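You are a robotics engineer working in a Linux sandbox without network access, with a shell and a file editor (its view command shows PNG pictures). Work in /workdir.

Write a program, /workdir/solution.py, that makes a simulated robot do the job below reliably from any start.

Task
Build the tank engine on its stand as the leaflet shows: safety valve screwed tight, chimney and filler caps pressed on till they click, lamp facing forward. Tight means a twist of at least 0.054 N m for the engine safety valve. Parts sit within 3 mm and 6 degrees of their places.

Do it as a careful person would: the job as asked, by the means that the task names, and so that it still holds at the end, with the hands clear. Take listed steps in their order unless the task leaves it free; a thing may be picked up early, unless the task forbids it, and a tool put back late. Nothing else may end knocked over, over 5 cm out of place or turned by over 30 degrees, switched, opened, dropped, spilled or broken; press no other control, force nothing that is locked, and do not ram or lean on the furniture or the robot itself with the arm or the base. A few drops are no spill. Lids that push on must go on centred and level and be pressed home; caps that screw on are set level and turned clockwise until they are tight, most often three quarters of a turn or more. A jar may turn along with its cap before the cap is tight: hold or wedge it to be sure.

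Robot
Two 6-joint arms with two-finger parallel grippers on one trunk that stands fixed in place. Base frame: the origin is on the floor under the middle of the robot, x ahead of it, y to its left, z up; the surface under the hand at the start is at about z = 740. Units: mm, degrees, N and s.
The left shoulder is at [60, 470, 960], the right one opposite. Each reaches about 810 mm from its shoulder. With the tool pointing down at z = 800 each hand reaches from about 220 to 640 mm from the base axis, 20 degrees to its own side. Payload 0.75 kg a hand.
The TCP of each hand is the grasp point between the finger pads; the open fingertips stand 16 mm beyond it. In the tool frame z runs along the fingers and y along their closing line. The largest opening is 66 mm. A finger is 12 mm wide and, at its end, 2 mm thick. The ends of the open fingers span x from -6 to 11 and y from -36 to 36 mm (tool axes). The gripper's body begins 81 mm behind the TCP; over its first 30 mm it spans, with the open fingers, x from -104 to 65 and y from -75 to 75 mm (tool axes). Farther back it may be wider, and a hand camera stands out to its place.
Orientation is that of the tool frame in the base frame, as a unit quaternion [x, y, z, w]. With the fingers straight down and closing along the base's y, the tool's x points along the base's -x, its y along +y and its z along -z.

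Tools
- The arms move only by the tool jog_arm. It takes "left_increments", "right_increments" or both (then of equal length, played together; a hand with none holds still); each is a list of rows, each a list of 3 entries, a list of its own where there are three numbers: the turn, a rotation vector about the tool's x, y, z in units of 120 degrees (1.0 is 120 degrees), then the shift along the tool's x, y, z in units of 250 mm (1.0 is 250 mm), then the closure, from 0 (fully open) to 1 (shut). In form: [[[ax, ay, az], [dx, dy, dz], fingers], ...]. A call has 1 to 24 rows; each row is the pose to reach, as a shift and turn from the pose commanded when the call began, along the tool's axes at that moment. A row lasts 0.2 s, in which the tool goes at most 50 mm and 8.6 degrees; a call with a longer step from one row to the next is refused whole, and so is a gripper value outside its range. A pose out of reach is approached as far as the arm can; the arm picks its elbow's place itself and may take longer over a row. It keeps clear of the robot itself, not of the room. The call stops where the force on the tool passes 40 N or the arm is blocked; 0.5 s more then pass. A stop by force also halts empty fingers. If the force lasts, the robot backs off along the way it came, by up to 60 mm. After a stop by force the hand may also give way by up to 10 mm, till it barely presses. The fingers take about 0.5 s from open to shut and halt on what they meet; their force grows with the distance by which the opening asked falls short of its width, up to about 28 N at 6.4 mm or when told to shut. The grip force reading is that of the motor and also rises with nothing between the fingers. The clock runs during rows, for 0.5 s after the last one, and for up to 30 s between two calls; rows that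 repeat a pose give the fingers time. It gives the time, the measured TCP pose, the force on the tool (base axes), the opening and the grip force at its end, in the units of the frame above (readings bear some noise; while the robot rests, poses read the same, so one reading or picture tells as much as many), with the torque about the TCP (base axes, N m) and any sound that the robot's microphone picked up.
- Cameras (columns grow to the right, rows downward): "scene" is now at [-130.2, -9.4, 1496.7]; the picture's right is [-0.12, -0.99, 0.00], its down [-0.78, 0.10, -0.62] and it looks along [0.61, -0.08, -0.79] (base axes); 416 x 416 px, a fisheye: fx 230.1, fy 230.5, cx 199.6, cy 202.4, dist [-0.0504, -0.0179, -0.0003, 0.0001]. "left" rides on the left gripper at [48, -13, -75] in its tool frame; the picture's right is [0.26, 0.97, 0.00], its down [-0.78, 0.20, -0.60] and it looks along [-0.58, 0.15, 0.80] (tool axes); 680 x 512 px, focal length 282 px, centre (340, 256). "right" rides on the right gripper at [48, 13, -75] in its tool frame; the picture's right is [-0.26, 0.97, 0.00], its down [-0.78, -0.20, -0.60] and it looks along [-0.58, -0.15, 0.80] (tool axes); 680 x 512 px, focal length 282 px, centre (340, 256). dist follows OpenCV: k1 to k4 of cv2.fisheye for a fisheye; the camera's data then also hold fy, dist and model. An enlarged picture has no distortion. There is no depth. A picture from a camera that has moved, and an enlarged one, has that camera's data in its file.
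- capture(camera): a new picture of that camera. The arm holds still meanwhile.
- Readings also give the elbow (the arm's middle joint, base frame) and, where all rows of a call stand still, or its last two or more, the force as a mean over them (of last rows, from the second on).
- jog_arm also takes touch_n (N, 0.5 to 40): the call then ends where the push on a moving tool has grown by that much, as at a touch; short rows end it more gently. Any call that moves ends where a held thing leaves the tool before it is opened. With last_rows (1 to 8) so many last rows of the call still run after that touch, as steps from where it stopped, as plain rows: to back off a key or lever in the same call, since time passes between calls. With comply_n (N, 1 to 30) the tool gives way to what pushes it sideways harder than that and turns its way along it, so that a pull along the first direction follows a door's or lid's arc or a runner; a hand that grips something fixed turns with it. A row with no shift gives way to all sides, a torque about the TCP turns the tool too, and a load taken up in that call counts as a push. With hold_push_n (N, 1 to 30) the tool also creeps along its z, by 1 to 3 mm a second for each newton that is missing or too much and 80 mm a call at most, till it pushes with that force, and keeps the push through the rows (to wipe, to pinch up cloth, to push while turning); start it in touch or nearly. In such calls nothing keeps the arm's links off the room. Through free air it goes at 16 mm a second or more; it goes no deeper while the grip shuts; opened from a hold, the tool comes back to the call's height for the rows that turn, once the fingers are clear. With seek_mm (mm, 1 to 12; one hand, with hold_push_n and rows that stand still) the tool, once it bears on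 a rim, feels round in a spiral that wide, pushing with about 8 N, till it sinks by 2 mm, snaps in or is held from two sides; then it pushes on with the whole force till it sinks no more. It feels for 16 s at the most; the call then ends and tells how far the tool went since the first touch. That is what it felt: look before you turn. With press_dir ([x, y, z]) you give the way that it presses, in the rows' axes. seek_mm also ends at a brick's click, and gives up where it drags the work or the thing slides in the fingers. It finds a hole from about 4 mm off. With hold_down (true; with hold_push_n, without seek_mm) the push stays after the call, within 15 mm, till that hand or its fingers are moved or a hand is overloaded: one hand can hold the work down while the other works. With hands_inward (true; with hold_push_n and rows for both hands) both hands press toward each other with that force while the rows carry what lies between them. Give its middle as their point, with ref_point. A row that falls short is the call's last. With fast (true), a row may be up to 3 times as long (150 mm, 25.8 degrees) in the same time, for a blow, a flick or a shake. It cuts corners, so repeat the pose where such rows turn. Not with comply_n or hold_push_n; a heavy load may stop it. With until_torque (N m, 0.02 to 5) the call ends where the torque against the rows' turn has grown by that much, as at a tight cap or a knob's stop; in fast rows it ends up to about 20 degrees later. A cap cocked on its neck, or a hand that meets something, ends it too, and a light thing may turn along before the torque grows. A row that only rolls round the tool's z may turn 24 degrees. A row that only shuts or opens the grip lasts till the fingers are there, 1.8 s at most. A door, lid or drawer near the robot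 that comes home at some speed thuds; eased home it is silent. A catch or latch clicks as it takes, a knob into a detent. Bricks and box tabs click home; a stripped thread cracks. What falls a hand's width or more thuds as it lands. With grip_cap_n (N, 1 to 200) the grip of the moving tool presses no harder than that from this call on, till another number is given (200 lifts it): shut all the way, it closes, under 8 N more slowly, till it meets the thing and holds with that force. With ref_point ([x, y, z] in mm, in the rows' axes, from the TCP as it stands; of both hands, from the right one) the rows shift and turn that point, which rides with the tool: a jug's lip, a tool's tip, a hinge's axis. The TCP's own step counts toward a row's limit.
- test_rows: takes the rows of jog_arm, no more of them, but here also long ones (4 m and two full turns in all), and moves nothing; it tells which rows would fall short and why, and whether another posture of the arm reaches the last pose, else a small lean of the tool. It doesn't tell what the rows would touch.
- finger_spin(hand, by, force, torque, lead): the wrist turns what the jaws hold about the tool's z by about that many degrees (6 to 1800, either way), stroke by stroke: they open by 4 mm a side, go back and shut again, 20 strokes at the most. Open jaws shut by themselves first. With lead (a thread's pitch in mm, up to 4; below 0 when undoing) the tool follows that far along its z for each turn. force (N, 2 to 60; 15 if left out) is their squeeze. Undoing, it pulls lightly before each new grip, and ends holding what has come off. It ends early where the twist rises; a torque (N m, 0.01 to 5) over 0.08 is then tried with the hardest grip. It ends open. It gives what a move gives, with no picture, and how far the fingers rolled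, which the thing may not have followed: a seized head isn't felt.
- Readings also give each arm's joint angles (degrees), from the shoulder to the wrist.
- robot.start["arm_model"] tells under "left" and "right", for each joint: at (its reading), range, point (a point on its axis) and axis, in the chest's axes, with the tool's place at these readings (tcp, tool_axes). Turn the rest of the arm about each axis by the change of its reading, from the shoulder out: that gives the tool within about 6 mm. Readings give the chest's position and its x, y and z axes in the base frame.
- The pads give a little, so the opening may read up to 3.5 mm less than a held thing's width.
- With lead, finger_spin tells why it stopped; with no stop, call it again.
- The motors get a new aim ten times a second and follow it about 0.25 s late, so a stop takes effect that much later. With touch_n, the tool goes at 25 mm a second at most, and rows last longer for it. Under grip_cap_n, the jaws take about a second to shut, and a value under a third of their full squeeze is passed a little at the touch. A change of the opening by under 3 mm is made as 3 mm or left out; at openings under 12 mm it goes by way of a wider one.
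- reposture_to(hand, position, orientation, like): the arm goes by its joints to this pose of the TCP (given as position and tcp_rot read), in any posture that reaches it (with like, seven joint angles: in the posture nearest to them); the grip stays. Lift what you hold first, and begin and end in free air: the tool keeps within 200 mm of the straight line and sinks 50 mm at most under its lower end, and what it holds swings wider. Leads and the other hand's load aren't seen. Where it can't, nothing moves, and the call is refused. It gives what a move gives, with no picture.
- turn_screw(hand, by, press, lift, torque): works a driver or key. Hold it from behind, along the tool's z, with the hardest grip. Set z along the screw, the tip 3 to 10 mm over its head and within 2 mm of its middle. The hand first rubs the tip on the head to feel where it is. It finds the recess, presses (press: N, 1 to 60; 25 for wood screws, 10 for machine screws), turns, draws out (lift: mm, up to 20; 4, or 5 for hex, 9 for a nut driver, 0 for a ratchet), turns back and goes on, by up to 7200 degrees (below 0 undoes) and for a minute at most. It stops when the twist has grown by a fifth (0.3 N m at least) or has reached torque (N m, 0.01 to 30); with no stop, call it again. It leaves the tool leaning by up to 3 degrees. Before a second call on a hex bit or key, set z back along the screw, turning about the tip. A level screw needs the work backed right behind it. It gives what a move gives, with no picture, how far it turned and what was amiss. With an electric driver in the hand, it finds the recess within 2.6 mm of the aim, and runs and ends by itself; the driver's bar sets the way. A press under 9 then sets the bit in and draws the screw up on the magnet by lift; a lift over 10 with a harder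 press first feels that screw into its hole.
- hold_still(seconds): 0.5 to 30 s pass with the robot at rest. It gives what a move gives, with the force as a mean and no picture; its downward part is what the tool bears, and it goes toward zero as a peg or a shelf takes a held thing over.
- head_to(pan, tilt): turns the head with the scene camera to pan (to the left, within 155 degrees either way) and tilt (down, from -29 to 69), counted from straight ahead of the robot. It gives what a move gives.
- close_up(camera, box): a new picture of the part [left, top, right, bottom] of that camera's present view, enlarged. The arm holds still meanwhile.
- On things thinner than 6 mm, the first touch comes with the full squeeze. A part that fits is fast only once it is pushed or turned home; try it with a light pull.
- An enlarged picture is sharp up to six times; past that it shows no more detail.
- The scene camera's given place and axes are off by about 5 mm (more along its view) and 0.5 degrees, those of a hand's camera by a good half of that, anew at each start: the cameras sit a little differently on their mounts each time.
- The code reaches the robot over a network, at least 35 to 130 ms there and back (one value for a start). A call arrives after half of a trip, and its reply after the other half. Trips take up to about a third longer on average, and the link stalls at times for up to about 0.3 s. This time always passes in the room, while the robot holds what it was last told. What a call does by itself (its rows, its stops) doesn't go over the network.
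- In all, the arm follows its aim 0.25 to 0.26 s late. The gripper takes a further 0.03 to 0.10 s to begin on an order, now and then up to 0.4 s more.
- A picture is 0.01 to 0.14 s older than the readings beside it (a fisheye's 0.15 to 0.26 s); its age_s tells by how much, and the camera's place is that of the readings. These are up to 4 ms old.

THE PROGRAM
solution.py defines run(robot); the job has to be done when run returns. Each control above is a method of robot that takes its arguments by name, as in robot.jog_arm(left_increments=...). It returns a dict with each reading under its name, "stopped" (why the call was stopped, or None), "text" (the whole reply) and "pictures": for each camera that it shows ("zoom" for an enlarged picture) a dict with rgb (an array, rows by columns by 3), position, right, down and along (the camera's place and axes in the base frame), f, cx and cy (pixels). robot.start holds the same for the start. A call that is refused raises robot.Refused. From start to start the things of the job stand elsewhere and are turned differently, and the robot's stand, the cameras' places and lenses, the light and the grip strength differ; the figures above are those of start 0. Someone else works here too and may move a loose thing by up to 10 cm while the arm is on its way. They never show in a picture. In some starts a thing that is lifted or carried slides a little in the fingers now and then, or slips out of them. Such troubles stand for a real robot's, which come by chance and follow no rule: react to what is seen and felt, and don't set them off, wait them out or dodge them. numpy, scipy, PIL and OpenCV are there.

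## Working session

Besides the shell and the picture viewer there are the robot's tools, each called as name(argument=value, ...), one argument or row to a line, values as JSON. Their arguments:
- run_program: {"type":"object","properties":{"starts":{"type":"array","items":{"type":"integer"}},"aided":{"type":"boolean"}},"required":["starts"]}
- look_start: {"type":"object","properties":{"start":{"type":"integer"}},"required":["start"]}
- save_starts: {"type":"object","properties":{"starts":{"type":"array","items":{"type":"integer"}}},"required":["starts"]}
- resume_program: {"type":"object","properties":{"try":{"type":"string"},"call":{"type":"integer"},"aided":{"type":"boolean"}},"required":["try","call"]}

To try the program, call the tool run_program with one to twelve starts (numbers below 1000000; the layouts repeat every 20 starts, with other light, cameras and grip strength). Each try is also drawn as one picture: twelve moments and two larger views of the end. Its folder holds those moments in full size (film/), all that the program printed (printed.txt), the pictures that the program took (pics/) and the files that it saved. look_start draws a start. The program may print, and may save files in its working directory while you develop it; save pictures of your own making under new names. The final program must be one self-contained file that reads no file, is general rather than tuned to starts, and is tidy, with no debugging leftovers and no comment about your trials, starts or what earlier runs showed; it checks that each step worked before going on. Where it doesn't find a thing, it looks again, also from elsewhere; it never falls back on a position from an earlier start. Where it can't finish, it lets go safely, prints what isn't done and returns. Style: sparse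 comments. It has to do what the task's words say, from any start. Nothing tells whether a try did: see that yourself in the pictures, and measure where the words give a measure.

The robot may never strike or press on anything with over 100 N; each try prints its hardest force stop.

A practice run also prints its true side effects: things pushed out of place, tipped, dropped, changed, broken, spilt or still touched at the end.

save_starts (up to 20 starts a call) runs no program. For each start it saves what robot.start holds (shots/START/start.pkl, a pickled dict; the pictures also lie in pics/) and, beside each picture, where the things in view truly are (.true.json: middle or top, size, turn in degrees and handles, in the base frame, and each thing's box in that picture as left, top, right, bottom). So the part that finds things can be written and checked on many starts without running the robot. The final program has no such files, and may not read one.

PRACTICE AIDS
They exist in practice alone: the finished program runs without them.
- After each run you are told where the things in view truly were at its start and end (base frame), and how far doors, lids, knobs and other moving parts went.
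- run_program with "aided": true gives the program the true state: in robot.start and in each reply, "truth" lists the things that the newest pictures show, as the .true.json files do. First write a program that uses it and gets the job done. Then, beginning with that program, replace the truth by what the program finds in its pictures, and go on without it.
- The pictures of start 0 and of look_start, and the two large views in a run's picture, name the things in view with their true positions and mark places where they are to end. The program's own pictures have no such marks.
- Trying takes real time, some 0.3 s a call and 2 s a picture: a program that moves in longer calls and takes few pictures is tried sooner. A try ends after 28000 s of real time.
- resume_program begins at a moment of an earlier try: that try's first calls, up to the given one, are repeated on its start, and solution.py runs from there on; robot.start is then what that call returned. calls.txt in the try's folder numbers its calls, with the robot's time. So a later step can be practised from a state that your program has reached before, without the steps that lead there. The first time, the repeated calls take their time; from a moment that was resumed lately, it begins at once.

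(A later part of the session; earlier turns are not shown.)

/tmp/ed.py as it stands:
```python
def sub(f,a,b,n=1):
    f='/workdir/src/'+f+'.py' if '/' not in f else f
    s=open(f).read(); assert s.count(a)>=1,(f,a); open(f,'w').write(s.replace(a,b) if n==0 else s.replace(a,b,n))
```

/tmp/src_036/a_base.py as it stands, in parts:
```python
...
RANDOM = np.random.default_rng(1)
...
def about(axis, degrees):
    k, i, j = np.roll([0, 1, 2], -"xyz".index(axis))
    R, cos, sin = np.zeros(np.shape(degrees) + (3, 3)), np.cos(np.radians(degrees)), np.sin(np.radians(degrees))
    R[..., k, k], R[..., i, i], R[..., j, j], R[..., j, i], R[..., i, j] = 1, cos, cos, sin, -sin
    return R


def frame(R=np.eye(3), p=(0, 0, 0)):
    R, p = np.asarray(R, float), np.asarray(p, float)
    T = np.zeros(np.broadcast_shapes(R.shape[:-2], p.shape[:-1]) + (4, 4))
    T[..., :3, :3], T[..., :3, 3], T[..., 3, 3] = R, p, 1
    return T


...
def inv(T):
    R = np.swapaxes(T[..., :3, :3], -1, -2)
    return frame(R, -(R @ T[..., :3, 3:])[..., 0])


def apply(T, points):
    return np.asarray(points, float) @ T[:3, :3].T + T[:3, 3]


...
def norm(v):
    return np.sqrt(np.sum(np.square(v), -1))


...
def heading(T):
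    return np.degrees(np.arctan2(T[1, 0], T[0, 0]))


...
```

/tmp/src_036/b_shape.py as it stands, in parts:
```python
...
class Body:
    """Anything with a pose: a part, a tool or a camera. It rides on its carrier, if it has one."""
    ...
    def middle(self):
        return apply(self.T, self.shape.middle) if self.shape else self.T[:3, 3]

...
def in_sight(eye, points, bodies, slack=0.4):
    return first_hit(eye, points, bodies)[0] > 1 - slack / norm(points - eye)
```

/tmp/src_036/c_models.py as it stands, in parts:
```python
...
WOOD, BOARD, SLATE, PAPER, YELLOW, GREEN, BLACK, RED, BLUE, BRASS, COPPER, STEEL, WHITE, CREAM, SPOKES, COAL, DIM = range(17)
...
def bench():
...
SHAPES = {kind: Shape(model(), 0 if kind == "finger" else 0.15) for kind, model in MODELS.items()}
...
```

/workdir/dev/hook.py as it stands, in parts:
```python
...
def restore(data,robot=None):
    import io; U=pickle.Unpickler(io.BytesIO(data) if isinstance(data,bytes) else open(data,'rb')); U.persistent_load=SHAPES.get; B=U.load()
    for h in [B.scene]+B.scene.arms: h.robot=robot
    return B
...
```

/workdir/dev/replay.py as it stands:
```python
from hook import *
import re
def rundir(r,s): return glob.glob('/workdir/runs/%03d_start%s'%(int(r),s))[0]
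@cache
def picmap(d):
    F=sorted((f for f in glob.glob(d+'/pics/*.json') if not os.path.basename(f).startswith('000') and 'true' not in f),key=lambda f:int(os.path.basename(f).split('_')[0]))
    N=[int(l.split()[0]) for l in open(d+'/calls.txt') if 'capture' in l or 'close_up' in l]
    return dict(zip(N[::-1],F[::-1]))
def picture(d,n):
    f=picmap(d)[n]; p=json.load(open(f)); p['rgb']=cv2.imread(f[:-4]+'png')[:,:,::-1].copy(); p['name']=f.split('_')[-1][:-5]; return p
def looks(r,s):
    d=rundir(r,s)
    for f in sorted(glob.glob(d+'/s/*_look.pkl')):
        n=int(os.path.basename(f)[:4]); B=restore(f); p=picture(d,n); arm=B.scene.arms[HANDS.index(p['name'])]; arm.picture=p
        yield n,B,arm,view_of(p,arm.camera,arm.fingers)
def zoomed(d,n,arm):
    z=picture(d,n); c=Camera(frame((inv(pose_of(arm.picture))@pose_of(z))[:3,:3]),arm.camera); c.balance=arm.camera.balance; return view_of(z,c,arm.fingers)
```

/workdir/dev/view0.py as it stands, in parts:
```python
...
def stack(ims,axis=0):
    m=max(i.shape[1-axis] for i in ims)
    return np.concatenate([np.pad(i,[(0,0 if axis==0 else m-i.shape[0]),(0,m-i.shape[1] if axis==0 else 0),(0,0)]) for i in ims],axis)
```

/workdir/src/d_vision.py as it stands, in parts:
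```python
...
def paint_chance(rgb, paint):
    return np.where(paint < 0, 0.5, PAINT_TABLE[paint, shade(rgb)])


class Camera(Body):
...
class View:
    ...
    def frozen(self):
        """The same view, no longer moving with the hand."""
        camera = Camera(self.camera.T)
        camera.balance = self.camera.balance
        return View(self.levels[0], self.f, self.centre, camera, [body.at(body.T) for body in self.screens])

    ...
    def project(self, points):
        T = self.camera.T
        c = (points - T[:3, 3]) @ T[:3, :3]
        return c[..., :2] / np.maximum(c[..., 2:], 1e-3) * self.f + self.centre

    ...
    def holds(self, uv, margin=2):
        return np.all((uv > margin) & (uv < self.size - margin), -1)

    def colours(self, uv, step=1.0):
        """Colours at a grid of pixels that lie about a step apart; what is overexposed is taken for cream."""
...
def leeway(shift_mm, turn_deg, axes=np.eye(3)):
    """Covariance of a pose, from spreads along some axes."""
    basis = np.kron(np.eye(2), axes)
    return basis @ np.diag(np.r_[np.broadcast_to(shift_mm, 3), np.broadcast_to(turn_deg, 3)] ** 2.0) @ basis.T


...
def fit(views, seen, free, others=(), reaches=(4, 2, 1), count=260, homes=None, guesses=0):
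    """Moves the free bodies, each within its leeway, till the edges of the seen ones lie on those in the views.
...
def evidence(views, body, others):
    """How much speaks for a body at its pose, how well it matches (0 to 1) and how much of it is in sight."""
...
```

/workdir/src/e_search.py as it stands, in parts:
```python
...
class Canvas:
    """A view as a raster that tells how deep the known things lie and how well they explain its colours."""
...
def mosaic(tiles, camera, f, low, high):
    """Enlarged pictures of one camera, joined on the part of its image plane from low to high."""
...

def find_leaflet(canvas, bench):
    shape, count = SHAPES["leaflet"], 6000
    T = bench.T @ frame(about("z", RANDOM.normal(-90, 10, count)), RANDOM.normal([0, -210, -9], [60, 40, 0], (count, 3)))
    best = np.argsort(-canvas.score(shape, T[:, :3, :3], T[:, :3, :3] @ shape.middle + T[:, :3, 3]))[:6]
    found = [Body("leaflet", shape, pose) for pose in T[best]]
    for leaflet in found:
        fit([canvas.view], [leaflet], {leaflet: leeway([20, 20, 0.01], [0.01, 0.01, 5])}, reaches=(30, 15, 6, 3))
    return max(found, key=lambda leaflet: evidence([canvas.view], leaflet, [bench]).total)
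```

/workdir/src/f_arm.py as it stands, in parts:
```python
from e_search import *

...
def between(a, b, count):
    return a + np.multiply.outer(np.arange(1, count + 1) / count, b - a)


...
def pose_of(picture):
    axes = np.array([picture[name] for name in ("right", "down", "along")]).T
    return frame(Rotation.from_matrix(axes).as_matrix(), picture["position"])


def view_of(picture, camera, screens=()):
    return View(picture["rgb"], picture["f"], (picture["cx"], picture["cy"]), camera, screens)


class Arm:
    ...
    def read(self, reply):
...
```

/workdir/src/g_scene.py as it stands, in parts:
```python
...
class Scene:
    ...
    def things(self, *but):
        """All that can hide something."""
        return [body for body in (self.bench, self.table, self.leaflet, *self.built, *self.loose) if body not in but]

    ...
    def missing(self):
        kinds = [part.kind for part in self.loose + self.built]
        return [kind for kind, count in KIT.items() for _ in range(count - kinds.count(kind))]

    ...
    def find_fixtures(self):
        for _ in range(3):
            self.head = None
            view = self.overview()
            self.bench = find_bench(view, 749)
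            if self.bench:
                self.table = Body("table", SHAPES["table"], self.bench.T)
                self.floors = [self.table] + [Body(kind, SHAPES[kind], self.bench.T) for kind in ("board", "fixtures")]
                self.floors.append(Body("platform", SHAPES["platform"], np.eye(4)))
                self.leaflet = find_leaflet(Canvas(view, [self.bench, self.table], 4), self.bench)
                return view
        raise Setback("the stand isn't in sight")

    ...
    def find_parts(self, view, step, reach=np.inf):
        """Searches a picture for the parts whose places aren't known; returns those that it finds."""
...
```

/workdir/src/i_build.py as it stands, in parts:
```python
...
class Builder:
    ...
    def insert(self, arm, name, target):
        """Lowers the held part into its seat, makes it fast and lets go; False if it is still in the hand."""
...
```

View /workdir/runs/036_start64/o/0016_parts.jpg

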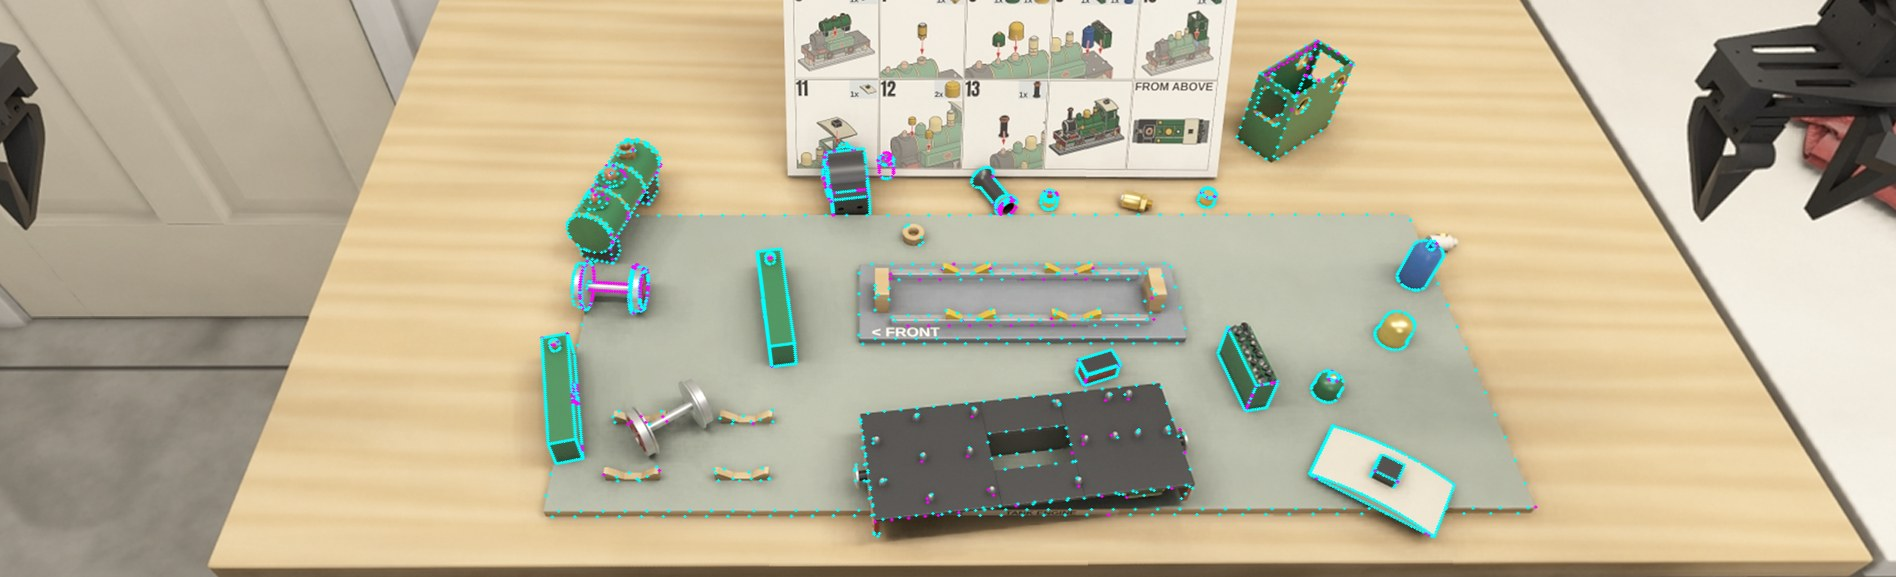

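```bash
cd /workdir; python3 - <<'E'
import sys; sys.path.insert(0,'/tmp')
from ed import sub
s=open('src/e_search.py').read()
old=s[s.index('def find_leaflet'):]
new='''def find_leaflet(view, bench):
    """The leaflet behind the board: where its outline has the table's wood outside and none inside."""
    def rim(inset):
        corners = np.array([(up, side * (210.5 - inset)) for up, side in ((150, -1), (inset, -1), (inset, 1), (150, 1))])
        up, side = np.vstack([between(a, b, 20) for a, b in zip(corners, corners[1:])]).T
        return np.c_[up * 0.48, side, up * 0.877]

    def wood(T, inset):
        uv = view.project(rim(inset) @ np.swapaxes(T[:, :3, :3], 1, 2) + T[:, None, :3, 3])
        return np.where(view.holds(uv), paint_chance(view.colours(uv, 3), np.array(WOOD)), 0.5)

    T = bench.T @ frame(about("z", -90), [0, -200, -9])
    for scale in (1, 0.3, 0.1):
        T = T @ frame(about("z", RANDOM.normal(0, 10 * scale, 4000)), RANDOM.normal(0, scale, (4000, 3)) * [40, 70, 0])
        T = T[np.argmax(sum(np.sum(wood(T, -inset) - wood(T, inset), 1) for inset in (4, 12, 30)))]
    leaflet = Body("leaflet", SHAPES["leaflet"], T)
    fit([view], [leaflet], {leaflet: leeway([4, 4, 0.01], [0.01, 0.01, 1])}, reaches=(6, 3))
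    return leaflet
'''
sub('e_search',old,new)
sub('g_scene','find_leaflet(Canvas(view, [self.bench, self.table], 4), self.bench)','find_leaflet(view, self.bench)')
E
grep -n "def between" -A4 src/a_base.py; grep -n "def frame" -A12 src/a_base.py; grep -n "def prism" -A10 src/b_shape.py src/c_models.py
cat > /tmp/t7.py <<'E'
import sys; sys.path.insert(0,'/workdir/dev')
from replay import *
def head_view(d):
    B=restore(sorted(glob.glob(d+'/s/*_look.pkl'))[0]); S=B.scene
    P=picmap(d); ns=sorted(P); first=[n for n in ns if P[n].endswith('scene.json')][0]
    pic=picture(d,first); given=Camera(pose_of(pic)); tiles=[]
    for n in ns:
        if n>first:
            if not P[n].endswith('zoom.json'): break
            z=picture(d,n); tiles.append(view_of(z,Camera(pose_of(z))))
    area = np.stack(np.meshgrid(np.arange(230, 830, 20), np.arange(-690, 600, 20), [740, 830]), -1).reshape(-1, 3)
    flat = apply(inv(given.T), area); flat = flat[:, :2] / flat[:, 2:]
    view=mosaic(tiles,given,1100,flat.min(0),flat.max(0)); view.camera=S.head
    return B,view
if __name__=='__main__':
  for d in sorted(glob.glob('/workdir/runs/03[246]_start*')):
    s=int(d.split('start')[1]); B,view=head_view(d); S=B.scene
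    t=time.time(); L=inv(S.bench.T)@S.leaflet.T; N=inv(S.bench.T)@find_leaflet(view,S.bench).T
    print(s,s%20,'old',L[:2,3].round(),'%.1f'%heading(L),'new',N[:2,3].round(),'%.1f'%heading(N),'%.1fs'%(time.time()-t),flush=True)
E
python3 /tmp/t7.py
```

```text
37:def frame(R=np.eye(3), p=(0, 0, 0)):
38-    R, p = np.asarray(R, float), np.asarray(p, float)
39-    T = np.zeros(np.broadcast_shapes(R.shape[:-2], p.shape[:-1]) + (4, 4))
40-    T[..., :3, :3], T[..., :3, 3], T[..., 3, 3] = R, p, 1
41-    return T
42-
43-
44-def shift(x, y=None, z=None):
45-    return frame(p=x if y is None else (x, y, z))
46-
47-
48-def inv(T):
49-    R = np.swapaxes(T[..., :3, :3], -1, -2)
src/b_shape.py:18:def prism(outline, lo, hi, axis="y"):
src/b_shape.py-19-    """Corners of an outline drawn out along an axis."""
src/b_shape.py-20-    return np.array([np.insert(np.array(p, float), "xyz".index(axis), h) for p in outline for h in (lo, hi)])
src/b_shape.py-21-
src/b_shape.py-22-
src/b_shape.py-23-class Shape:
src/b_shape.py-24-    """A union of convex pieces, each given by its corners and its paint."""
src/b_shape.py-25-
src/b_shape.py-26-    def __init__(self, pieces, bevel=0.0):
src/b_shape.py-27-        self.corners = np.vstack([corners for corners, _ in pieces])
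src/b_shape.py-28-        self.paints, self.bevel = np.array([paint for _, paint in pieces]), bevelTraceback (most recent call last):
  File "/tmp/t7.py", line 18, in <module>
    t=time.time(); L=inv(S.bench.T)@S.leaflet.T; N=inv(S.bench.T)@find_leaflet(view,S.bench).T
                                                                  ~~~~~~~~~~~~^^^^^^^^^^^^^^
  File "/workdir/src/e_search.py", line 338, in find_leaflet
    T = T[np.argmax(sum(np.sum(wood(T, -inset) - wood(T, inset), 1) for inset in (4, 12, 30)))]
                    ~~~^^^^^^^^^^^^^^^^^^^^^^^^^^^^^^^^^^^^^^^^^^^^^^^^^^^^^^^^^^^^^^^^^^^^^^
  File "/workdir/src/e_search.py", line 338, in <genexpr>
    T = T[np.argmax(sum(np.sum(wood(T, -inset) - wood(T, inset), 1) for inset in (4, 12, 30)))]
                               ~~~~^^^^^^^^^^^
  File "/workdir/src/e_search.py", line 332, in wood
    uv = view.project(rim(inset) @ np.swapaxes(T[:, :3, :3], 1, 2) + T[:, None, :3, 3])
                      ~~~^^^^^^^
  File "/workdir/src/e_search.py", line 328, in rim
    up, side = np.vstack([between(a, b, 20) for a, b in zip(corners, corners[1:])]).T
                          ^^^^^^^
NameError: name 'between' is not defined
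```

```bash
cd /workdir; grep -n "def between" -A4 src/*.py; python3 - <<'E'
import sys; sys.path.insert(0,'/tmp')
from ed import sub
sub('e_search','np.vstack([between(a, b, 20) for a, b in zip(corners, corners[1:])]).T','np.linspace(corners[:-1], corners[1:], 20).reshape(-1, 2).T')
E
python3 /tmp/t7.py
```

```text
src/f_arm.py:62:def between(a, b, count):
src/f_arm.py-63-    return a + np.multiply.outer(np.arange(1, count + 1) / count, b - a)
src/f_arm.py-64-
src/f_arm.py-65-
src/f_arm.py-66-def straight(A, B, count):
20 0 old [ -14. -219.] -82.1 new [ -14. -219.] -82.1 0.4s
23 3 old [ -20. -212.] -82.4 new [ -20. -212.] -82.4 0.4s
24 4 old [  -0. -171.] -90.6 new [  -0. -171.] -90.6 0.4s
26 6 old [ -28. -218.] -90.7 new [ -28. -218.] -90.7 0.3s
27 7 old [ -17. -190.] -92.0 new [ -17. -190.] -92.0 0.4s
29 9 old [ -55. -209.] -94.1 new [ -55. -209.] -94.1 0.4s
30 10 old [ -54. -196.] -85.2 new [ -54. -196.] -85.2 0.4s
32 12 old [   5. -205.] -101.5 new [  -5. -170.] -87.9 0.4s
35 15 old [ -83. -202.] -90.9 new [ -83. -202.] -90.9 0.4s
36 16 old [  10. -202.] -95.9 new [  10. -202.] -95.9 0.6s
38 18 old [   7. -213.] -89.9 new [   7. -213.] -89.9 0.4s
39 19 old [  -4. -219.] -88.5 new [  -4. -219.] -88.5 0.4s
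41 1 old [ -13. -212.] -95.7 new [ -13. -212.] -95.7 0.4s
43 3 old [ -20. -212.] -82.4 new [ -20. -212.] -82.4 0.4s
44 4 old [ -46. -216.] -74.6 new [  -0. -171.] -90.6 0.3s
45 5 old [   8. -212.] -97.4 new [   8. -212.] -97.4 0.4s
47 7 old [ -17. -190.] -92.0 new [ -17. -190.] -92.0 0.4s
49 9 old [ -55. -209.] -94.1 new [ -55. -209.] -94.1 0.4s
50 10 old [ -54. -196.] -85.2 new [ -54. -196.] -85.2 0.4s
52 12 old [  -5. -170.] -87.9 new [  -5. -170.] -87.9 0.5s
53 13 old [  53. -213.] -84.5 new [  53. -213.] -84.5 0.5s
54 14 old [ -33. -214.] -96.2 new [ -33. -214.] -96.2 0.4s
56 16 old [  10. -202.] -95.9 new [  10. -202.] -95.9 0.5s
57 17 old [  -1. -169.] -90.1 new [  -1. -169.] -90.1 0.4s
60 0 old [ -14. -219.] -82.1 new [ -14. -219.] -82.1 0.4s
61 1 old [ -13. -212.] -95.7 new [ -13. -212.] -95.7 0.6s
63 3 old [ -20. -212.] -82.4 new [ -20. -212.] -82.4 0.4s
64 4 old [ -18. -213.] -88.3 new [  -0. -170.] -90.6 0.4s
65 5 old [   8. -212.] -97.3 new [   8. -212.] -97.3 0.3s
66 6 old [ -28. -218.] -90.7 new [ -28. -218.] -90.7 0.4s
69 9 old [ -55. -210.] -94.1 new [ -56. -210.] -94.1 0.5s
73 13 old [  53. -213.] -84.4 new [  53. -213.] -84.4 0.5s
74 14 old [ -32. -214.] -96.2 new [ -32. -214.] -96.2 0.4s
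76 16 old [  10. -201.] -95.9 new [  10. -201.] -95.9 0.4s
77 17 old [  -0. -169.] -90.1 new [  -0. -169.] -90.1 0.4s
78 18 old [   7. -213.] -89.9 new [   7. -213.] -89.9 0.4s
```

```bash
cd /workdir; python3 - <<'E'
import sys; sys.path.insert(0,'/tmp')
from ed import sub
sub('g_scene','(np.abs(x) < 630) & (y < 250) & (y > -420)','(np.abs(x) < 600) & (y < 235) & (y > -380)')
E
cat > /tmp/t3.py <<'E'
import sys; sys.path.insert(0,'/workdir/dev'); sys.path.insert(0,'/tmp')
from replay import *
from t7 import head_view
tr=np.array([555,-531,747.])
B,hv=head_view(rundir(36,64)); leaf=find_leaflet(hv,B.scene.bench); S=B.scene; S.leaflet=leaf; S.loose=[]
f=S.find_parts(hv,2); print([(p.kind,p.middle.round().tolist()) for p in f],S.missing())
for n,B,arm,view in looks(36,64):
    if n>130: break
    S=B.scene; S.leaflet=leaf; S.loose=[p for p in S.loose if p.kind!='lamp']; uv=view.project(tr[None])
    vis=view.holds(uv)[0] and in_sight(view.eye,tr[None]+[0,0,5],S.things()+view.screens,3)[0]
    if n<30: continue
    S.missing=lambda:['lamp']
    f=S.find_parts(view.frozen(),1,450); print(n,'visible',vis,round(norm(view.eye-tr)),[(p.middle.round(),np.round(evidence([view],p,S.things(p)),2)) for p in f],flush=True)
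E
timeout 500 python3 /tmp/t3.py
```

```text
[('chassis', [312.0, -117.0, 770.0]), ('cab', [714.0, -422.0, 781.0]), ('boiler', [582.0, 234.0, 779.0]), ('tank', [466.0, 81.0, 766.0]), ('tank', [372.0, 248.0, 767.0]), ('roof', [301.0, -395.0, 761.0]), ('smokebox', [622.0, 24.0, 766.0]), ('bunker', [399.0, -310.0, 768.0]), ('gas tank', [509.0, -487.0, 773.0]), ('wheelset', [481.0, 224.0, 769.0]), ('wheelset', [348.0, 158.0, 769.0]), ('chimney', [616.0, -120.0, 751.0]), ('steam dome', [444.0, -449.0, 762.0]), ('toolbox', [405.0, -189.0, 757.0]), ('sand dome', [388.0, -377.0, 759.0]), ('valve', [607.0, -255.0, 749.0]), ('lamp', [556.0, -530.0, 749.0]), ('cap', [615.0, -324.0, 746.0]), ('cap', [610.0, -171.0, 746.0])] []
32 visible True 939 [(array([353., 109., 764.]), array([44.02,  0.57,  1.  ]))]
38 visible True 889 []
42 visible True 661 []
46 visible False 455 []
53 visible False 335 []
59 visible True 498 []
65 visible False 345 []
70 visible True 350 []
75 visible False 330 [(array([ 444., -711.,  752.]), array([40.55,  0.58,  1.  ]))]
78 visible False 261 []
82 visible False 280 []
86 visible True 288 []
91 visible True 201 [(array([ 557., -530.,  748.]), array([86.76,  0.65,  1.  ]))]
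93 visible True 202 []
108 visible False 329 []
111 visible False 456 []
115 visible False 311 []
121 visible False 703 []
123 visible False 801 []
125 visible False 1048 []
128 visible False 590 []
```

```bash
cd /workdir; sed -n '17,22p;300,304p' runs/036_start64/calls.txt | cut -c1-600; cat dev/pack.py; cat src/i_build.py
```

```text
17 21.2 s jog_arm
18 21.3 s capture
19 23.9 s jog_arm
20 24.0 s capture
21 27.1 s jog_arm
22 27.2 s capture
300 563.8 s capture
301 563.9 s close_up
302 565.9 s jog_arm
303 566.9 s jog_arm
304 568.7 s jog_arm
"""python3 dev/pack.py [out]: joins src/*.py into one file"""
import glob,re,sys
text=''
for f in sorted(glob.glob('/workdir/src/[a-i]_*.py')):
    s=open(f).read()
    s=re.sub(r'^from [a-i]_\w+ import \*\n','',s,flags=re.M)
    text+=s.rstrip('\n')+'\n'
text=re.sub(r'\n{4,}','\n\n\n',text)
open(sys.argv[1] if len(sys.argv)>1 else '/workdir/solution.py','w').write(text)
print(len(text.split('\n')),'lines',len(text),'bytes')
from h_plan import *


# ---------------------------------------------------------------- building

# A seat: the kind of part, what it goes on and where, and the drops that lead there, each (forward, from, to) of that place.
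Seat = namedtuple("Seat", "kind on place drops")
PINS = [(0, 11, 0.4)]
SEATS = {
    "front wheelset": Seat("wheelset", "stand", (45, 0, 35), [(0, 10, 0.3)]),
    "rear wheelset": Seat("wheelset", "stand", (-45, 0, 35), [(0, 10, 0.3)]),
    "chassis": Seat("chassis", "stand", (2, 0, 61), [(0, 34, 0.5)]),
    "toolbox": Seat("toolbox", "chassis", (83, 36, 0), PINS),
    "right tank": Seat("tank", "chassis", (0.5, -34.5, 0), PINS),
    "left tank": Seat("tank", "chassis", (0.5, 34.5, 0), PINS),
    "lamp": Seat("lamp", "chassis", (111, 0, 0), PINS),
    "smokebox": Seat("smokebox", "chassis", (79, 0, 0), PINS),
    "boiler": Seat("boiler", "chassis", (3, 0, 0), [(-2.5, 50, 39), *PINS]),
    "safety valve": Seat("valve", "boiler", (-33, 0, 65.5), [(0, 10.5, 3.5)]),
    "sand dome": Seat("sand dome", "boiler", (37, 0, 58), [(0, 13, 0.7)]),
    "steam dome": Seat("steam dome", "boiler", (3, 0, 58), [(0, 13, 0.7)]),
    "bunker": Seat("bunker", "chassis", (-110.5, 0, 0), PINS),
    "gas tank": Seat("gas tank", "chassis", (-77.5, 0, 0), PINS),
    "cab": Seat("cab", "chassis", (-77.5, 0, 0), [(-1.8, 62, 51), (0.4, 41.5, 31), *PINS]),
    "roof": Seat("roof", "cab", (0, 0, 77.8), [(0, 10, 0.4)]),
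    "right filler cap": Seat("cap", "right tank", (40, 0, 29), [(0, 11, 3)]),
    "left filler cap": Seat("cap", "left tank", (40, 0, 29), [(0, 11, 3)]),
    "chimney": Seat("chimney", "smokebox", (0, 0, 61), [(0, 14, 4)]),
}
WHEELSETS, FASTENED = ("front wheelset", "rear wheelset"), ("valve", "cap", "chimney")
TOLERANCES = {"chassis": 3.2, "valve": 1.5, "cap": 2.5, "chimney": 2.5}
HOVER, PITCH, VALVE_GRIP = 42, 1.5, 20
TROUBLES = (Setback, ValueError, IndexError, ZeroDivisionError)


class Builder:
    def __init__(self, robot):
        self.robot = Listener(robot)
        self.scene, self.fitted = Scene(self.robot), {}
        self.shunned, self.misses, self.doubts = [], 0, 0
        self.taken_at = self.held_width = None

    def seat_pose(self, name):
        seat = SEATS[name]
        if name == "chassis" and set(WHEELSETS) <= set(self.fitted):
            front, rear = (self.fitted[wheelset].local[:3, 3] for wheelset in WHEELSETS)
            return self.scene.bench.T @ frame(swing([1, 0, 0], (front - rear) * [1, 1, 0]),
                                              (front + rear) / 2 * [1, 1, 0] + seat.place)
        below = self.fitted[seat.on].T if seat.on in self.fitted else self.seat_pose(seat.on)
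        return below @ shift(seat.place)

    def planner(self, part, name=None):
        """A planner for a part's way to a seat, by default the next one of its kind."""
        free = [other for other in SEATS if other not in self.fitted]
        name = name or next(other for other in free if SEATS[other].kind == part.kind)
        ghosts = [Body(SEATS[n].kind, SHAPES[SEATS[n].kind], self.seat_pose(n)) for n in free[:free.index(name)]]
        drops = SEATS[name].drops
        return Planner(self.scene, part, self.seat_pose(name) @ shift(0, 0, drops[-1][2]), drops[0][1] + 5, ghosts)

    def socket_of(self, part):
        """The seat in which a part stands that is screwed or pressed on, and so must not be lifted; or None."""
        for name, seat in SEATS.items():
            if seat.kind == part.kind and seat.kind in FASTENED and seat.on in self.fitted and name not in self.fitted:
                T = inv(self.seat_pose(name)) @ part.T
                if norm(T[:2, 3]) < 3 and abs(T[2, 3]) < seat.drops[-1][2] + 3.3 and T[2, 2] > 0.95:
                    return name
        return None

    def straighten(self, part):
        """Takes a part that stands in its socket to stand upright there, which a single view can't tell as well."""
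        if name := self.socket_of(part):
            seat = self.seat_pose(name)
            height = np.clip(apply(inv(seat), part.middle)[2] - part.shape.middle[2], 0, None)
            part.T, part.rivals = nearest_twin(part.kind, seat @ shift(0, 0, height), part.T), []

    # ---- taking hold and letting go

    def way_out(self, arm, T):
        """The freest straight way for the empty hand from a pose."""
        sideways = unit(UP - T[:3, 1] * T[2, 1])
        ways = np.vstack([sideways, unit(between(sideways, -T[:3, 2], 4))])
        poses = arm.within_reach(frame(p=ways[:, None] * np.linspace(3, HOVER, 8)[:, None]) @ T)
        room = hand_gaps(poses.reshape(-1, 4, 4), arm.opening, self.scene.obstacles(), 8.0).reshape(len(ways), -1)
        return ways[np.argmax(room.min(1) + room.mean(1) + 0.3 * np.arange(len(ways)) / len(ways))]

    def take(self, part, leg, force=200):
        """Takes hold of a part as a leg has it; False if the part turns out to lie otherwise."""
        scene, arm = self.scene, leg.arm
        arm.opening, assumed = min(leg.width + leg.spare, OPEN), part.T
        grasp = leg.source @ leg.grasp
        way = self.way_out(arm, grasp)
        self.shunned.append((arm, grasp))
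        scene.travel(arm, shift(HOVER * way) @ grasp)
        if not scene.confirm(arm, scene.look(arm), part):
            raise Setback(f"the {part.kind} isn't where it was")
        self.straighten(part)
        if doubtful(part) and self.doubts < 3 or not alike(part.kind, part.T, assumed, 4 + self.doubts, 5 + 2 * self.doubts):
            self.shunned.pop()
            self.doubts += 1
            return False
        grasp = part.T @ inv(assumed) @ grasp
        arm.settle(shift(5.5 * way) @ grasp, -way, PAD[None], 0.9)
        if arm.creep(grasp, PAD, -way) > 3.5:
            arm.move(shift(HOVER * way) @ grasp, pace=15)
            raise Setback(f"the fingers didn't get round the {part.kind}")
        slack = inv(arm.tool.T) @ grasp
        arm.grip(0, grip_cap_n=force)
        if abs(arm.width + 0.8 - leg.width) > min(4, 0.6 * leg.width):
            arm.grip(leg.width + leg.spare)
            arm.move(shift(HOVER * way) @ grasp, pace=15)
            raise Setback(f"the fingers missed the {part.kind}")
        self.shunned.pop()
        part.carrier, arm.load, self.taken_at, self.held_width, self.doubts = arm.tool, part, arm.tool.T, arm.width, 0
        part.local = shift(slack[0, 3], 0, slack[2, 3]) @ inv(leg.grasp)
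        return True

    def check_load(self, arm):
        """Whether the held part still sits in the fingers as it did."""
        if arm.width < 0.4 * self.held_width:
            raise Setback(f"the {arm.load.kind} slipped out of the fingers")
        self.doubts = 0 if self.scene.look_at_load(arm) else self.doubts + 1
        return not self.doubts

    def unload(self, arm):
        part, T = arm.load, arm.load.T
        part.carrier, part.local, arm.load, self.doubts = None, T, None, 0

    def release(self, arm):
        """Opens as far as there is room and draws the hand away."""
        openings = np.minimum(self.held_width + np.arange(DROP_SPARE, 18, 2), OPEN)
        room = hand_gaps(np.array([arm.tool.T] * len(openings)), openings, self.scene.obstacles())
        self.unload(arm)
        arm.grip(openings[np.argmax(np.minimum(room + 1, (openings - self.held_width) / 2))])
        arm.move(shift(HOVER * self.way_out(arm, arm.tool.T)) @ arm.tool.T, pace=9)

    def put_down(self, arm, target, insist=False):
        part = arm.load
        self.scene.travel(arm, shift(0, 0, 22) @ target @ inv(part.local))
        if insist or self.check_load(arm):
            goal = nearest_twin(part.kind, target, part.T) @ inv(part.local)
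            arm.move(shift(0, 0, 5) @ goal, pace=8)
            arm.creep(goal, PAD, -UP)
            self.release(arm)
            self.misses = 0

    def put_back(self, arm):
        """Puts the held part down where it was taken from, however it sits in the fingers."""
        there = arm.load.at(self.taken_at @ arm.load.local)
        sunk = min(gap_below(there, [self.scene.bench, self.scene.table]), 0)
        self.put_down(arm, shift(0, 0, -sunk) @ there.T, insist=True)

    # ---- putting a part on the engine

    def insert(self, arm, name, target):
        """Lowers the held part into its seat, makes it fast and lets go; False if it is still in the hand."""
        part, drops = arm.load, SEATS[name].drops
        rest = inv(self.seat_pose(name) @ shift(0, 0, drops[-1][2])) @ target
        aside = RANDOM.normal(0, 0.7, 2) * (self.misses > 0) + [0, 0.8 * (part.kind == "chassis")]

        def tool_at(forward, up):
            return self.seat_pose(name) @ shift(forward + aside[0], aside[1], up) @ rest @ inv(part.local)

        self.scene.travel(arm, tool_at(drops[0][0], drops[0][1] + RUN))
        if not self.check_load(arm):
            return False
        span = 0 if part.kind in (*ROUND, "lamp") else np.minimum(0.6 * part.shape.high, 45) * [1, 1, 0]
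        feet = apply(part.local, np.array([[1], [-1]]) * span + UP * part.shape.low[2] * (part.kind != "wheelset"))
        for forward, high, low in drops:
            arm.settle(tool_at(forward, high), -UP, feet, 1 if forward else 0.5)
            if not arm.lower(tool_at(forward, low), feet.mean(0), 2 if part.kind in FASTENED else 3):
                self.scene.lift(arm, tool_at(forward, drops[0][1] + RUN))
                self.misses += 1
                raise Setback(f"the {name} didn't go down")
        if part.kind == "chassis" and norm(arm.short_of(tool_at(0, low), PAD)[:2]) > 1.5:
            arm.move(tool_at(0, low), pace=3)
        self.make_fast(arm, name, 1200)
        return True

    def make_fast(self, arm, name, degrees):
        """Screws or presses the held part on, where it is one that needs it, and lets go."""
        part = arm.load
        try:
            if part.kind == "valve":
                self.screw(arm, name, degrees)
            elif part.kind == "chimney" or part.kind == "cap" and self.may_press(arm, name):
                self.press(arm, name, part.local[:3, 3])
        finally:
            self.release(arm)

    def may_press(self, arm, name):
        """Whether a cap is held firmly and level, with room for the hand to follow it home."""
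        cap, home = arm.load, nearest_twin("cap", self.seat_pose(name), arm.load.T)
        firm = norm(cap.middle - apply(arm.tool.T, PAD)) < 3.2 and angle(cap.T[:3, 2], UP) < 4
        return firm and hand_gaps((home @ inv(cap.local))[None], arm.width + DROP_SPARE, self.scene.obstacles())[0] > 1.2

    def press(self, arm, name, point):
        """Presses a part home, a little toward the engine's middle line so as not to tip the engine."""
        aside = apply(inv(self.scene.bench.T), self.seat_pose(name)[:3, 3])[1]
        arm.press(unit(-UP - aside / 250 * self.scene.bench.T[:3, 1]), point)

    def poke(self, cap, name, count=2500):
        """Presses a cap home with the shut fingertips; returns the arm, or None if the cap turns out to lie otherwise."""
        scene, top = self.scene, shift(0, 0, cap.shape.high[2])
        R = rot(RANDOM.normal(0, 14, (count, 3)) * [1, 1, 0]) @ about("z", RANDOM.uniform(0, 360, count)) @ DOWN
        tips = TIP - np.clip(R[:, 2, :2] * 10, -1, 1) @ [[4, 0, 0], [0, 1, 0]]
        T = frame(R, (self.seat_pose(name) @ top)[:3, 3] - np.einsum("nij,nj->ni", R, tips))
        cost = np.array([strain(arm, T, 12) for arm in scene.arms]) + 5 * np.abs(R[:, 2, 0])
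        able = np.isfinite(cost).any(0)
        cost[:, able] += crowding(hand_gaps(T[able], 0, scene.obstacles(cap)) - 1)
        k, i = np.unravel_index(cost.argmin(), cost.shape)
        if not np.isfinite(cost[k, i]):
            raise Setback(f"no hand gets at the {name}")
        arm, assumed = scene.arms[k], self.seat_pose(name)
        arm.opening = 0
        scene.travel(arm, shift(0, 0, HOVER) @ T[i])
        if not scene.confirm(arm, scene.look(arm), cap) or self.socket_of(cap) != name:
            return None
        home = self.seat_pose(name) @ inv(assumed) @ T[i]
        arm.settle(shift(0, 0, 9) @ home, -UP, tips[i][None], 0.7)
        arm.creep(shift(0, 0, 2) @ home, tips[i], -UP)
        self.press(arm, name, tips[i])
        arm.move(shift(0, 0, HOVER) @ home, pace=9)
        return arm

    def screw(self, arm, name, degrees):
        """Turns the held valve clockwise, stroke by stroke, with a grip that slips once the valve is tight."""
        part, foot = arm.load, arm.load.T[:3, 3]
        height = np.clip(apply(inv(self.seat_pose(name)), foot)[2], 0, 5)
        poses = turned(turned(arm.tool.T, swing(part.T[:3, 2], UP), foot), about("z", np.arange(70, -61, -5)), foot)
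        free = np.isfinite(strain(arm, poses, 0, slack=3)) & (hand_gaps(shift(0, 0, -height) @ poses, 26, self.scene.obstacles()) > 3)
        first, last = 14 - np.argmin(np.r_[free[13::-1], False]), 14 + np.argmin(np.r_[free[15:], False])
        if last - first < 5:
            raise Setback("there is no room to turn the valve")
        begin, done, bias = 14, 0, np.zeros(3)
        arm.grip(0, grip_cap_n=VALVE_GRIP)
        for _ in range(45):
            end = min(last, begin + (degrees - done) // 5)
            arm.move(*shift(bias - 1.5 * UP) @ poses[begin:end + 1], pace=12)
            sunk = min(PITCH * (end - begin) / 72, height)
            done, height, poses, begin = done + 5 * (end - begin), height - sunk, shift(0, 0, -sunk) @ poses, first + 2
            if done >= degrees:
                break
            arm.grip(26)
            for back in (end, begin, begin):
                arm.move(*shift(bias) @ poses[first:back + 1][::-1], *shift(bias) @ poses[first + 1:begin + 1], pace=25)
                miss = arm.short_of(poses[begin], PAD)
                bias += 0.7 * miss
                if norm(miss * [1, 1, 0.5]) < 1.3:
                    break
            arm.grip(0)
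            if abs(arm.width - self.held_width) > 3:
                raise Setback("the fingers missed the valve")

    def retake(self, part, name):
        """Takes hold of a part in its socket to screw or press it on; returns the arm, or None if it turns out to lie otherwise."""
        leg, height = self.planner(part, name).in_place(), (inv(self.seat_pose(name)) @ part.T)[2, 3]
        if leg is None:
            raise Setback(f"no hand gets at the {name}")
        if not self.take(part, leg, VALVE_GRIP if part.kind == "valve" else 200):
            return None
        self.make_fast(leg.arm, name, 90 if height < 1 else 450 + 240 * int(height))
        return leg.arm

    def fasten(self, part, name):
        """Works on a part that stands in its socket; True if it is fast and seated then."""
        self.straighten(part)
        before, arm = part.T, (self.poke if part.kind == "cap" else self.retake)(part, name)
        if arm is None:
            return False
        if part.kind != "valve":
            if not self.robot.clicked:
                raise Setback(f"the {name} didn't click")
            return self.seated(arm, part, name)
        # These strokes turn a loose valve's hexagon by half a face.
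        part.T = nearest_twin(part.kind, part.T, before)
        return self.seated(arm, part, name) and abs((heading(part.T) - heading(before) + 30) % 60 - 30) < 12

    def seated(self, arm, part, name):
        """Looks, from more than one side if need be, whether a part has come to rest in its seat."""
        scene, views, others = self.scene, [], self.scene.things(part)
        part.sights, part.rivals = [], []
        for attempt in range(3):
            if attempt or part.kind in ("lamp", "valve"):
                arm = scene.peer(part, toward=-UP - scene.bench.T[:3, 0] if part.kind == "lamp" else None)
            view = scene.look(arm)
            seat = nearest_twin(part.kind, self.seat_pose(name), part.T)
            body = part.at(seat)
            views.append(arm.close_up(view, body))
            part.sights.append(body.middle - view.eye)
            fit(views, [body], {body: leeway(2, 3)}, others, (4, 2, 1), guesses=200)
            for span, step in {"lamp": [(180, 20), (12, 2)], "valve": [(30, 4)]}.get(part.kind, ()):
                spin(views, body, others, span, step)
            if evidence(views, body, others).match > 0.52:
                part.T = body.T
                home = alike(part.kind, body.T, seat, TOLERANCES.get(part.kind, 2.2), 3.8)
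                if attempt or home and angle(part.sights[-1], -UP) > 15:
                    return home
            elif attempt:
                break
        scene.confirm(arm, view, part)
        return False

    def adopt(self, part, name):
        """Counts a seated part to the engine."""
        seen = nearest_twin(part.kind, part.T, self.seat_pose(name))
        part.carrier, self.fitted[name] = self.fitted[SEATS[name].on], part
        part.T = seen if SEATS[name].on == "stand" else self.seat_pose(name)
        self.scene.loose.remove(part)
        self.scene.built.append(part)
        self.robot.clicked = False

    def mend_wheelsets(self):
        """Looks at the wheelsets anew, and puts back one that has left its seat."""
        for name in set(WHEELSETS) & set(self.fitted):
            part = self.fitted[name]
            arm = self.scene.peer(part)
            del self.fitted[name]
            self.scene.built.remove(part)
            self.scene.loose.append(part)
            part.carrier, part.local = None, part.T
            if self.seated(arm, part, name):
                self.adopt(part, name)
        for name in WHEELSETS:
            if name not in self.fitted:
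                self.bring(name)

    # ---- the order of things

    def deliver(self, arm, name, early):
        """Takes the held part a step on; True if it is fast and seated then."""
        part = arm.load
        due = part.kind == SEATS[name].kind
        leg = self.planner(part, name if due else None).first_leg(early=early or not due or self.misses > 1)
        if leg is None or self.doubts > 3:
            self.shunned.append((arm, self.taken_at))
            self.put_back(arm)
        elif not leg.final:
            balked = self.misses > 1
            self.put_down(arm, leg.target)
            if balked and not arm.load:
                put_in_doubt(part)
                if part.kind == "chassis":
                    self.mend_wheelsets()
        elif self.insert(arm, name, leg.target) and (part.kind not in ("cap", "chimney") or self.robot.clicked):
            return self.seated(arm, part, name) and part.kind != "valve"
        return False

    def fetch(self, parts, name, early):
        """Picks up the handiest of some parts, or first a neighbour that is in its way."""
        planners = [self.planner(part, name) for part in parts]
        plans = [(leg, planner.part) for planner in planners if (leg := planner.first_leg(self.shunned, early))]
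        if not plans or min(leg.cost for leg, _ in plans) > 12:
            blockers = [planner.blocker() for planner in planners]
            others = [other for other in blockers if other and other not in parts] if all(blockers) else []
            plans = [(leg, other) for other in others if (leg := self.planner(other).first_leg(self.shunned, True))] or plans
        if not plans:
            for part in parts:
                put_in_doubt(part)
            raise Setback(f"there is no way to bring the {name} to its place")
        leg, part = min(plans, key=lambda plan: plan[0].cost)
        if part.kind == "chassis" and self.scene.over_engine(part.middle + 30 * UP):
            self.misses = 2
        if self.take(part, leg):
            self.robot.clicked = False
            self.scene.lift(leg.arm, shift(0, 0, 18) @ leg.arm.tool.T)
            self.check_load(leg.arm)

    def advance(self, name, early):
        """Does the next thing for a seat; True once nothing is left to do."""
        scene, kind = self.scene, SEATS[name].kind
        holder = next((arm for arm in scene.arms if arm.load), None)
        if holder:
            part = holder.load
            done = self.deliver(holder, name, early)
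        else:
            scene.survey([] if early else [kind])
            parts = [part for part in scene.loose if part.kind == kind and self.socket_of(part) in (None, name)]
            part = next((part for part in parts if self.socket_of(part)), None)
            parts = [part for part in parts if not early or scene.behind_engine(part.middle)]
            if not parts and not early:
                raise Setback(f"the {name} isn't in sight")
            if part is None:
                if parts:
                    self.fetch(parts, name, early)
                return not parts
            done = self.fasten(part, name)
        if done:
            self.adopt(part, name)
        return done

    def recover(self):
        for arm in self.scene.arms:
            with suppress(Setback):
                self.scene.steady(arm)
            if arm.load and arm.width < 0.4 * self.held_width:
                part = arm.load
                self.unload(arm)
                self.scene.forget(part)

    def bring(self, name, early=False):
        """Brings a part to its seat; early, it only fetches parts of that kind out from behind the stand."""
        self.shunned, self.misses, self.doubts, setbacks = [], 0, 0, 0
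        for _ in range(10 if early else 30):
            try:
                if self.advance(name, early):
                    return
            except TROUBLES as trouble:
                print(f"{name}: {trouble}")
                self.recover()
                setbacks += 1
                if setbacks > (2 if early else 6):
                    break
        self.empty_hands()

    def empty_hands(self):
        for arm in self.scene.arms:
            for let_go in (self.put_back, self.put_back, self.release):
                if arm.load:
                    with suppress(*TROUBLES):
                        let_go(arm)
                    self.recover()

    def build(self):
        scene = self.scene
        scene.find_parts(scene.find_fixtures(), 2)
        self.fitted["stand"] = scene.bench
        for arm in scene.arms:
            scene.calibrate(arm)
        scene.survey(KIT)
        urgent = {part.kind for part in scene.loose if scene.behind_engine(part.middle) and self.planner(part).shut_in()}
        for name, seat in SEATS.items():
            for later in list(SEATS)[:2:-1]:
                if name == "chassis" or name == WHEELSETS[0] and SEATS[later].kind in urgent:
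                    self.bring(later, early=True)
            for _ in range(2):
                if name not in self.fitted and set(WHEELSETS if name == "chassis" else [seat.on]) <= set(self.fitted):
                    self.bring(name)


def run(robot):
    builder = Builder(robot)
    try:
        builder.build()
    except TROUBLES as trouble:
        print(trouble)
    builder.empty_hands()
    for arm in builder.scene.arms:
        with suppress(*TROUBLES):
            builder.scene.park(arm)
    undone = [name for name in SEATS if name not in builder.fitted]
    print("Not done: " + ", ".join(undone) if undone else "The engine is built.")
```

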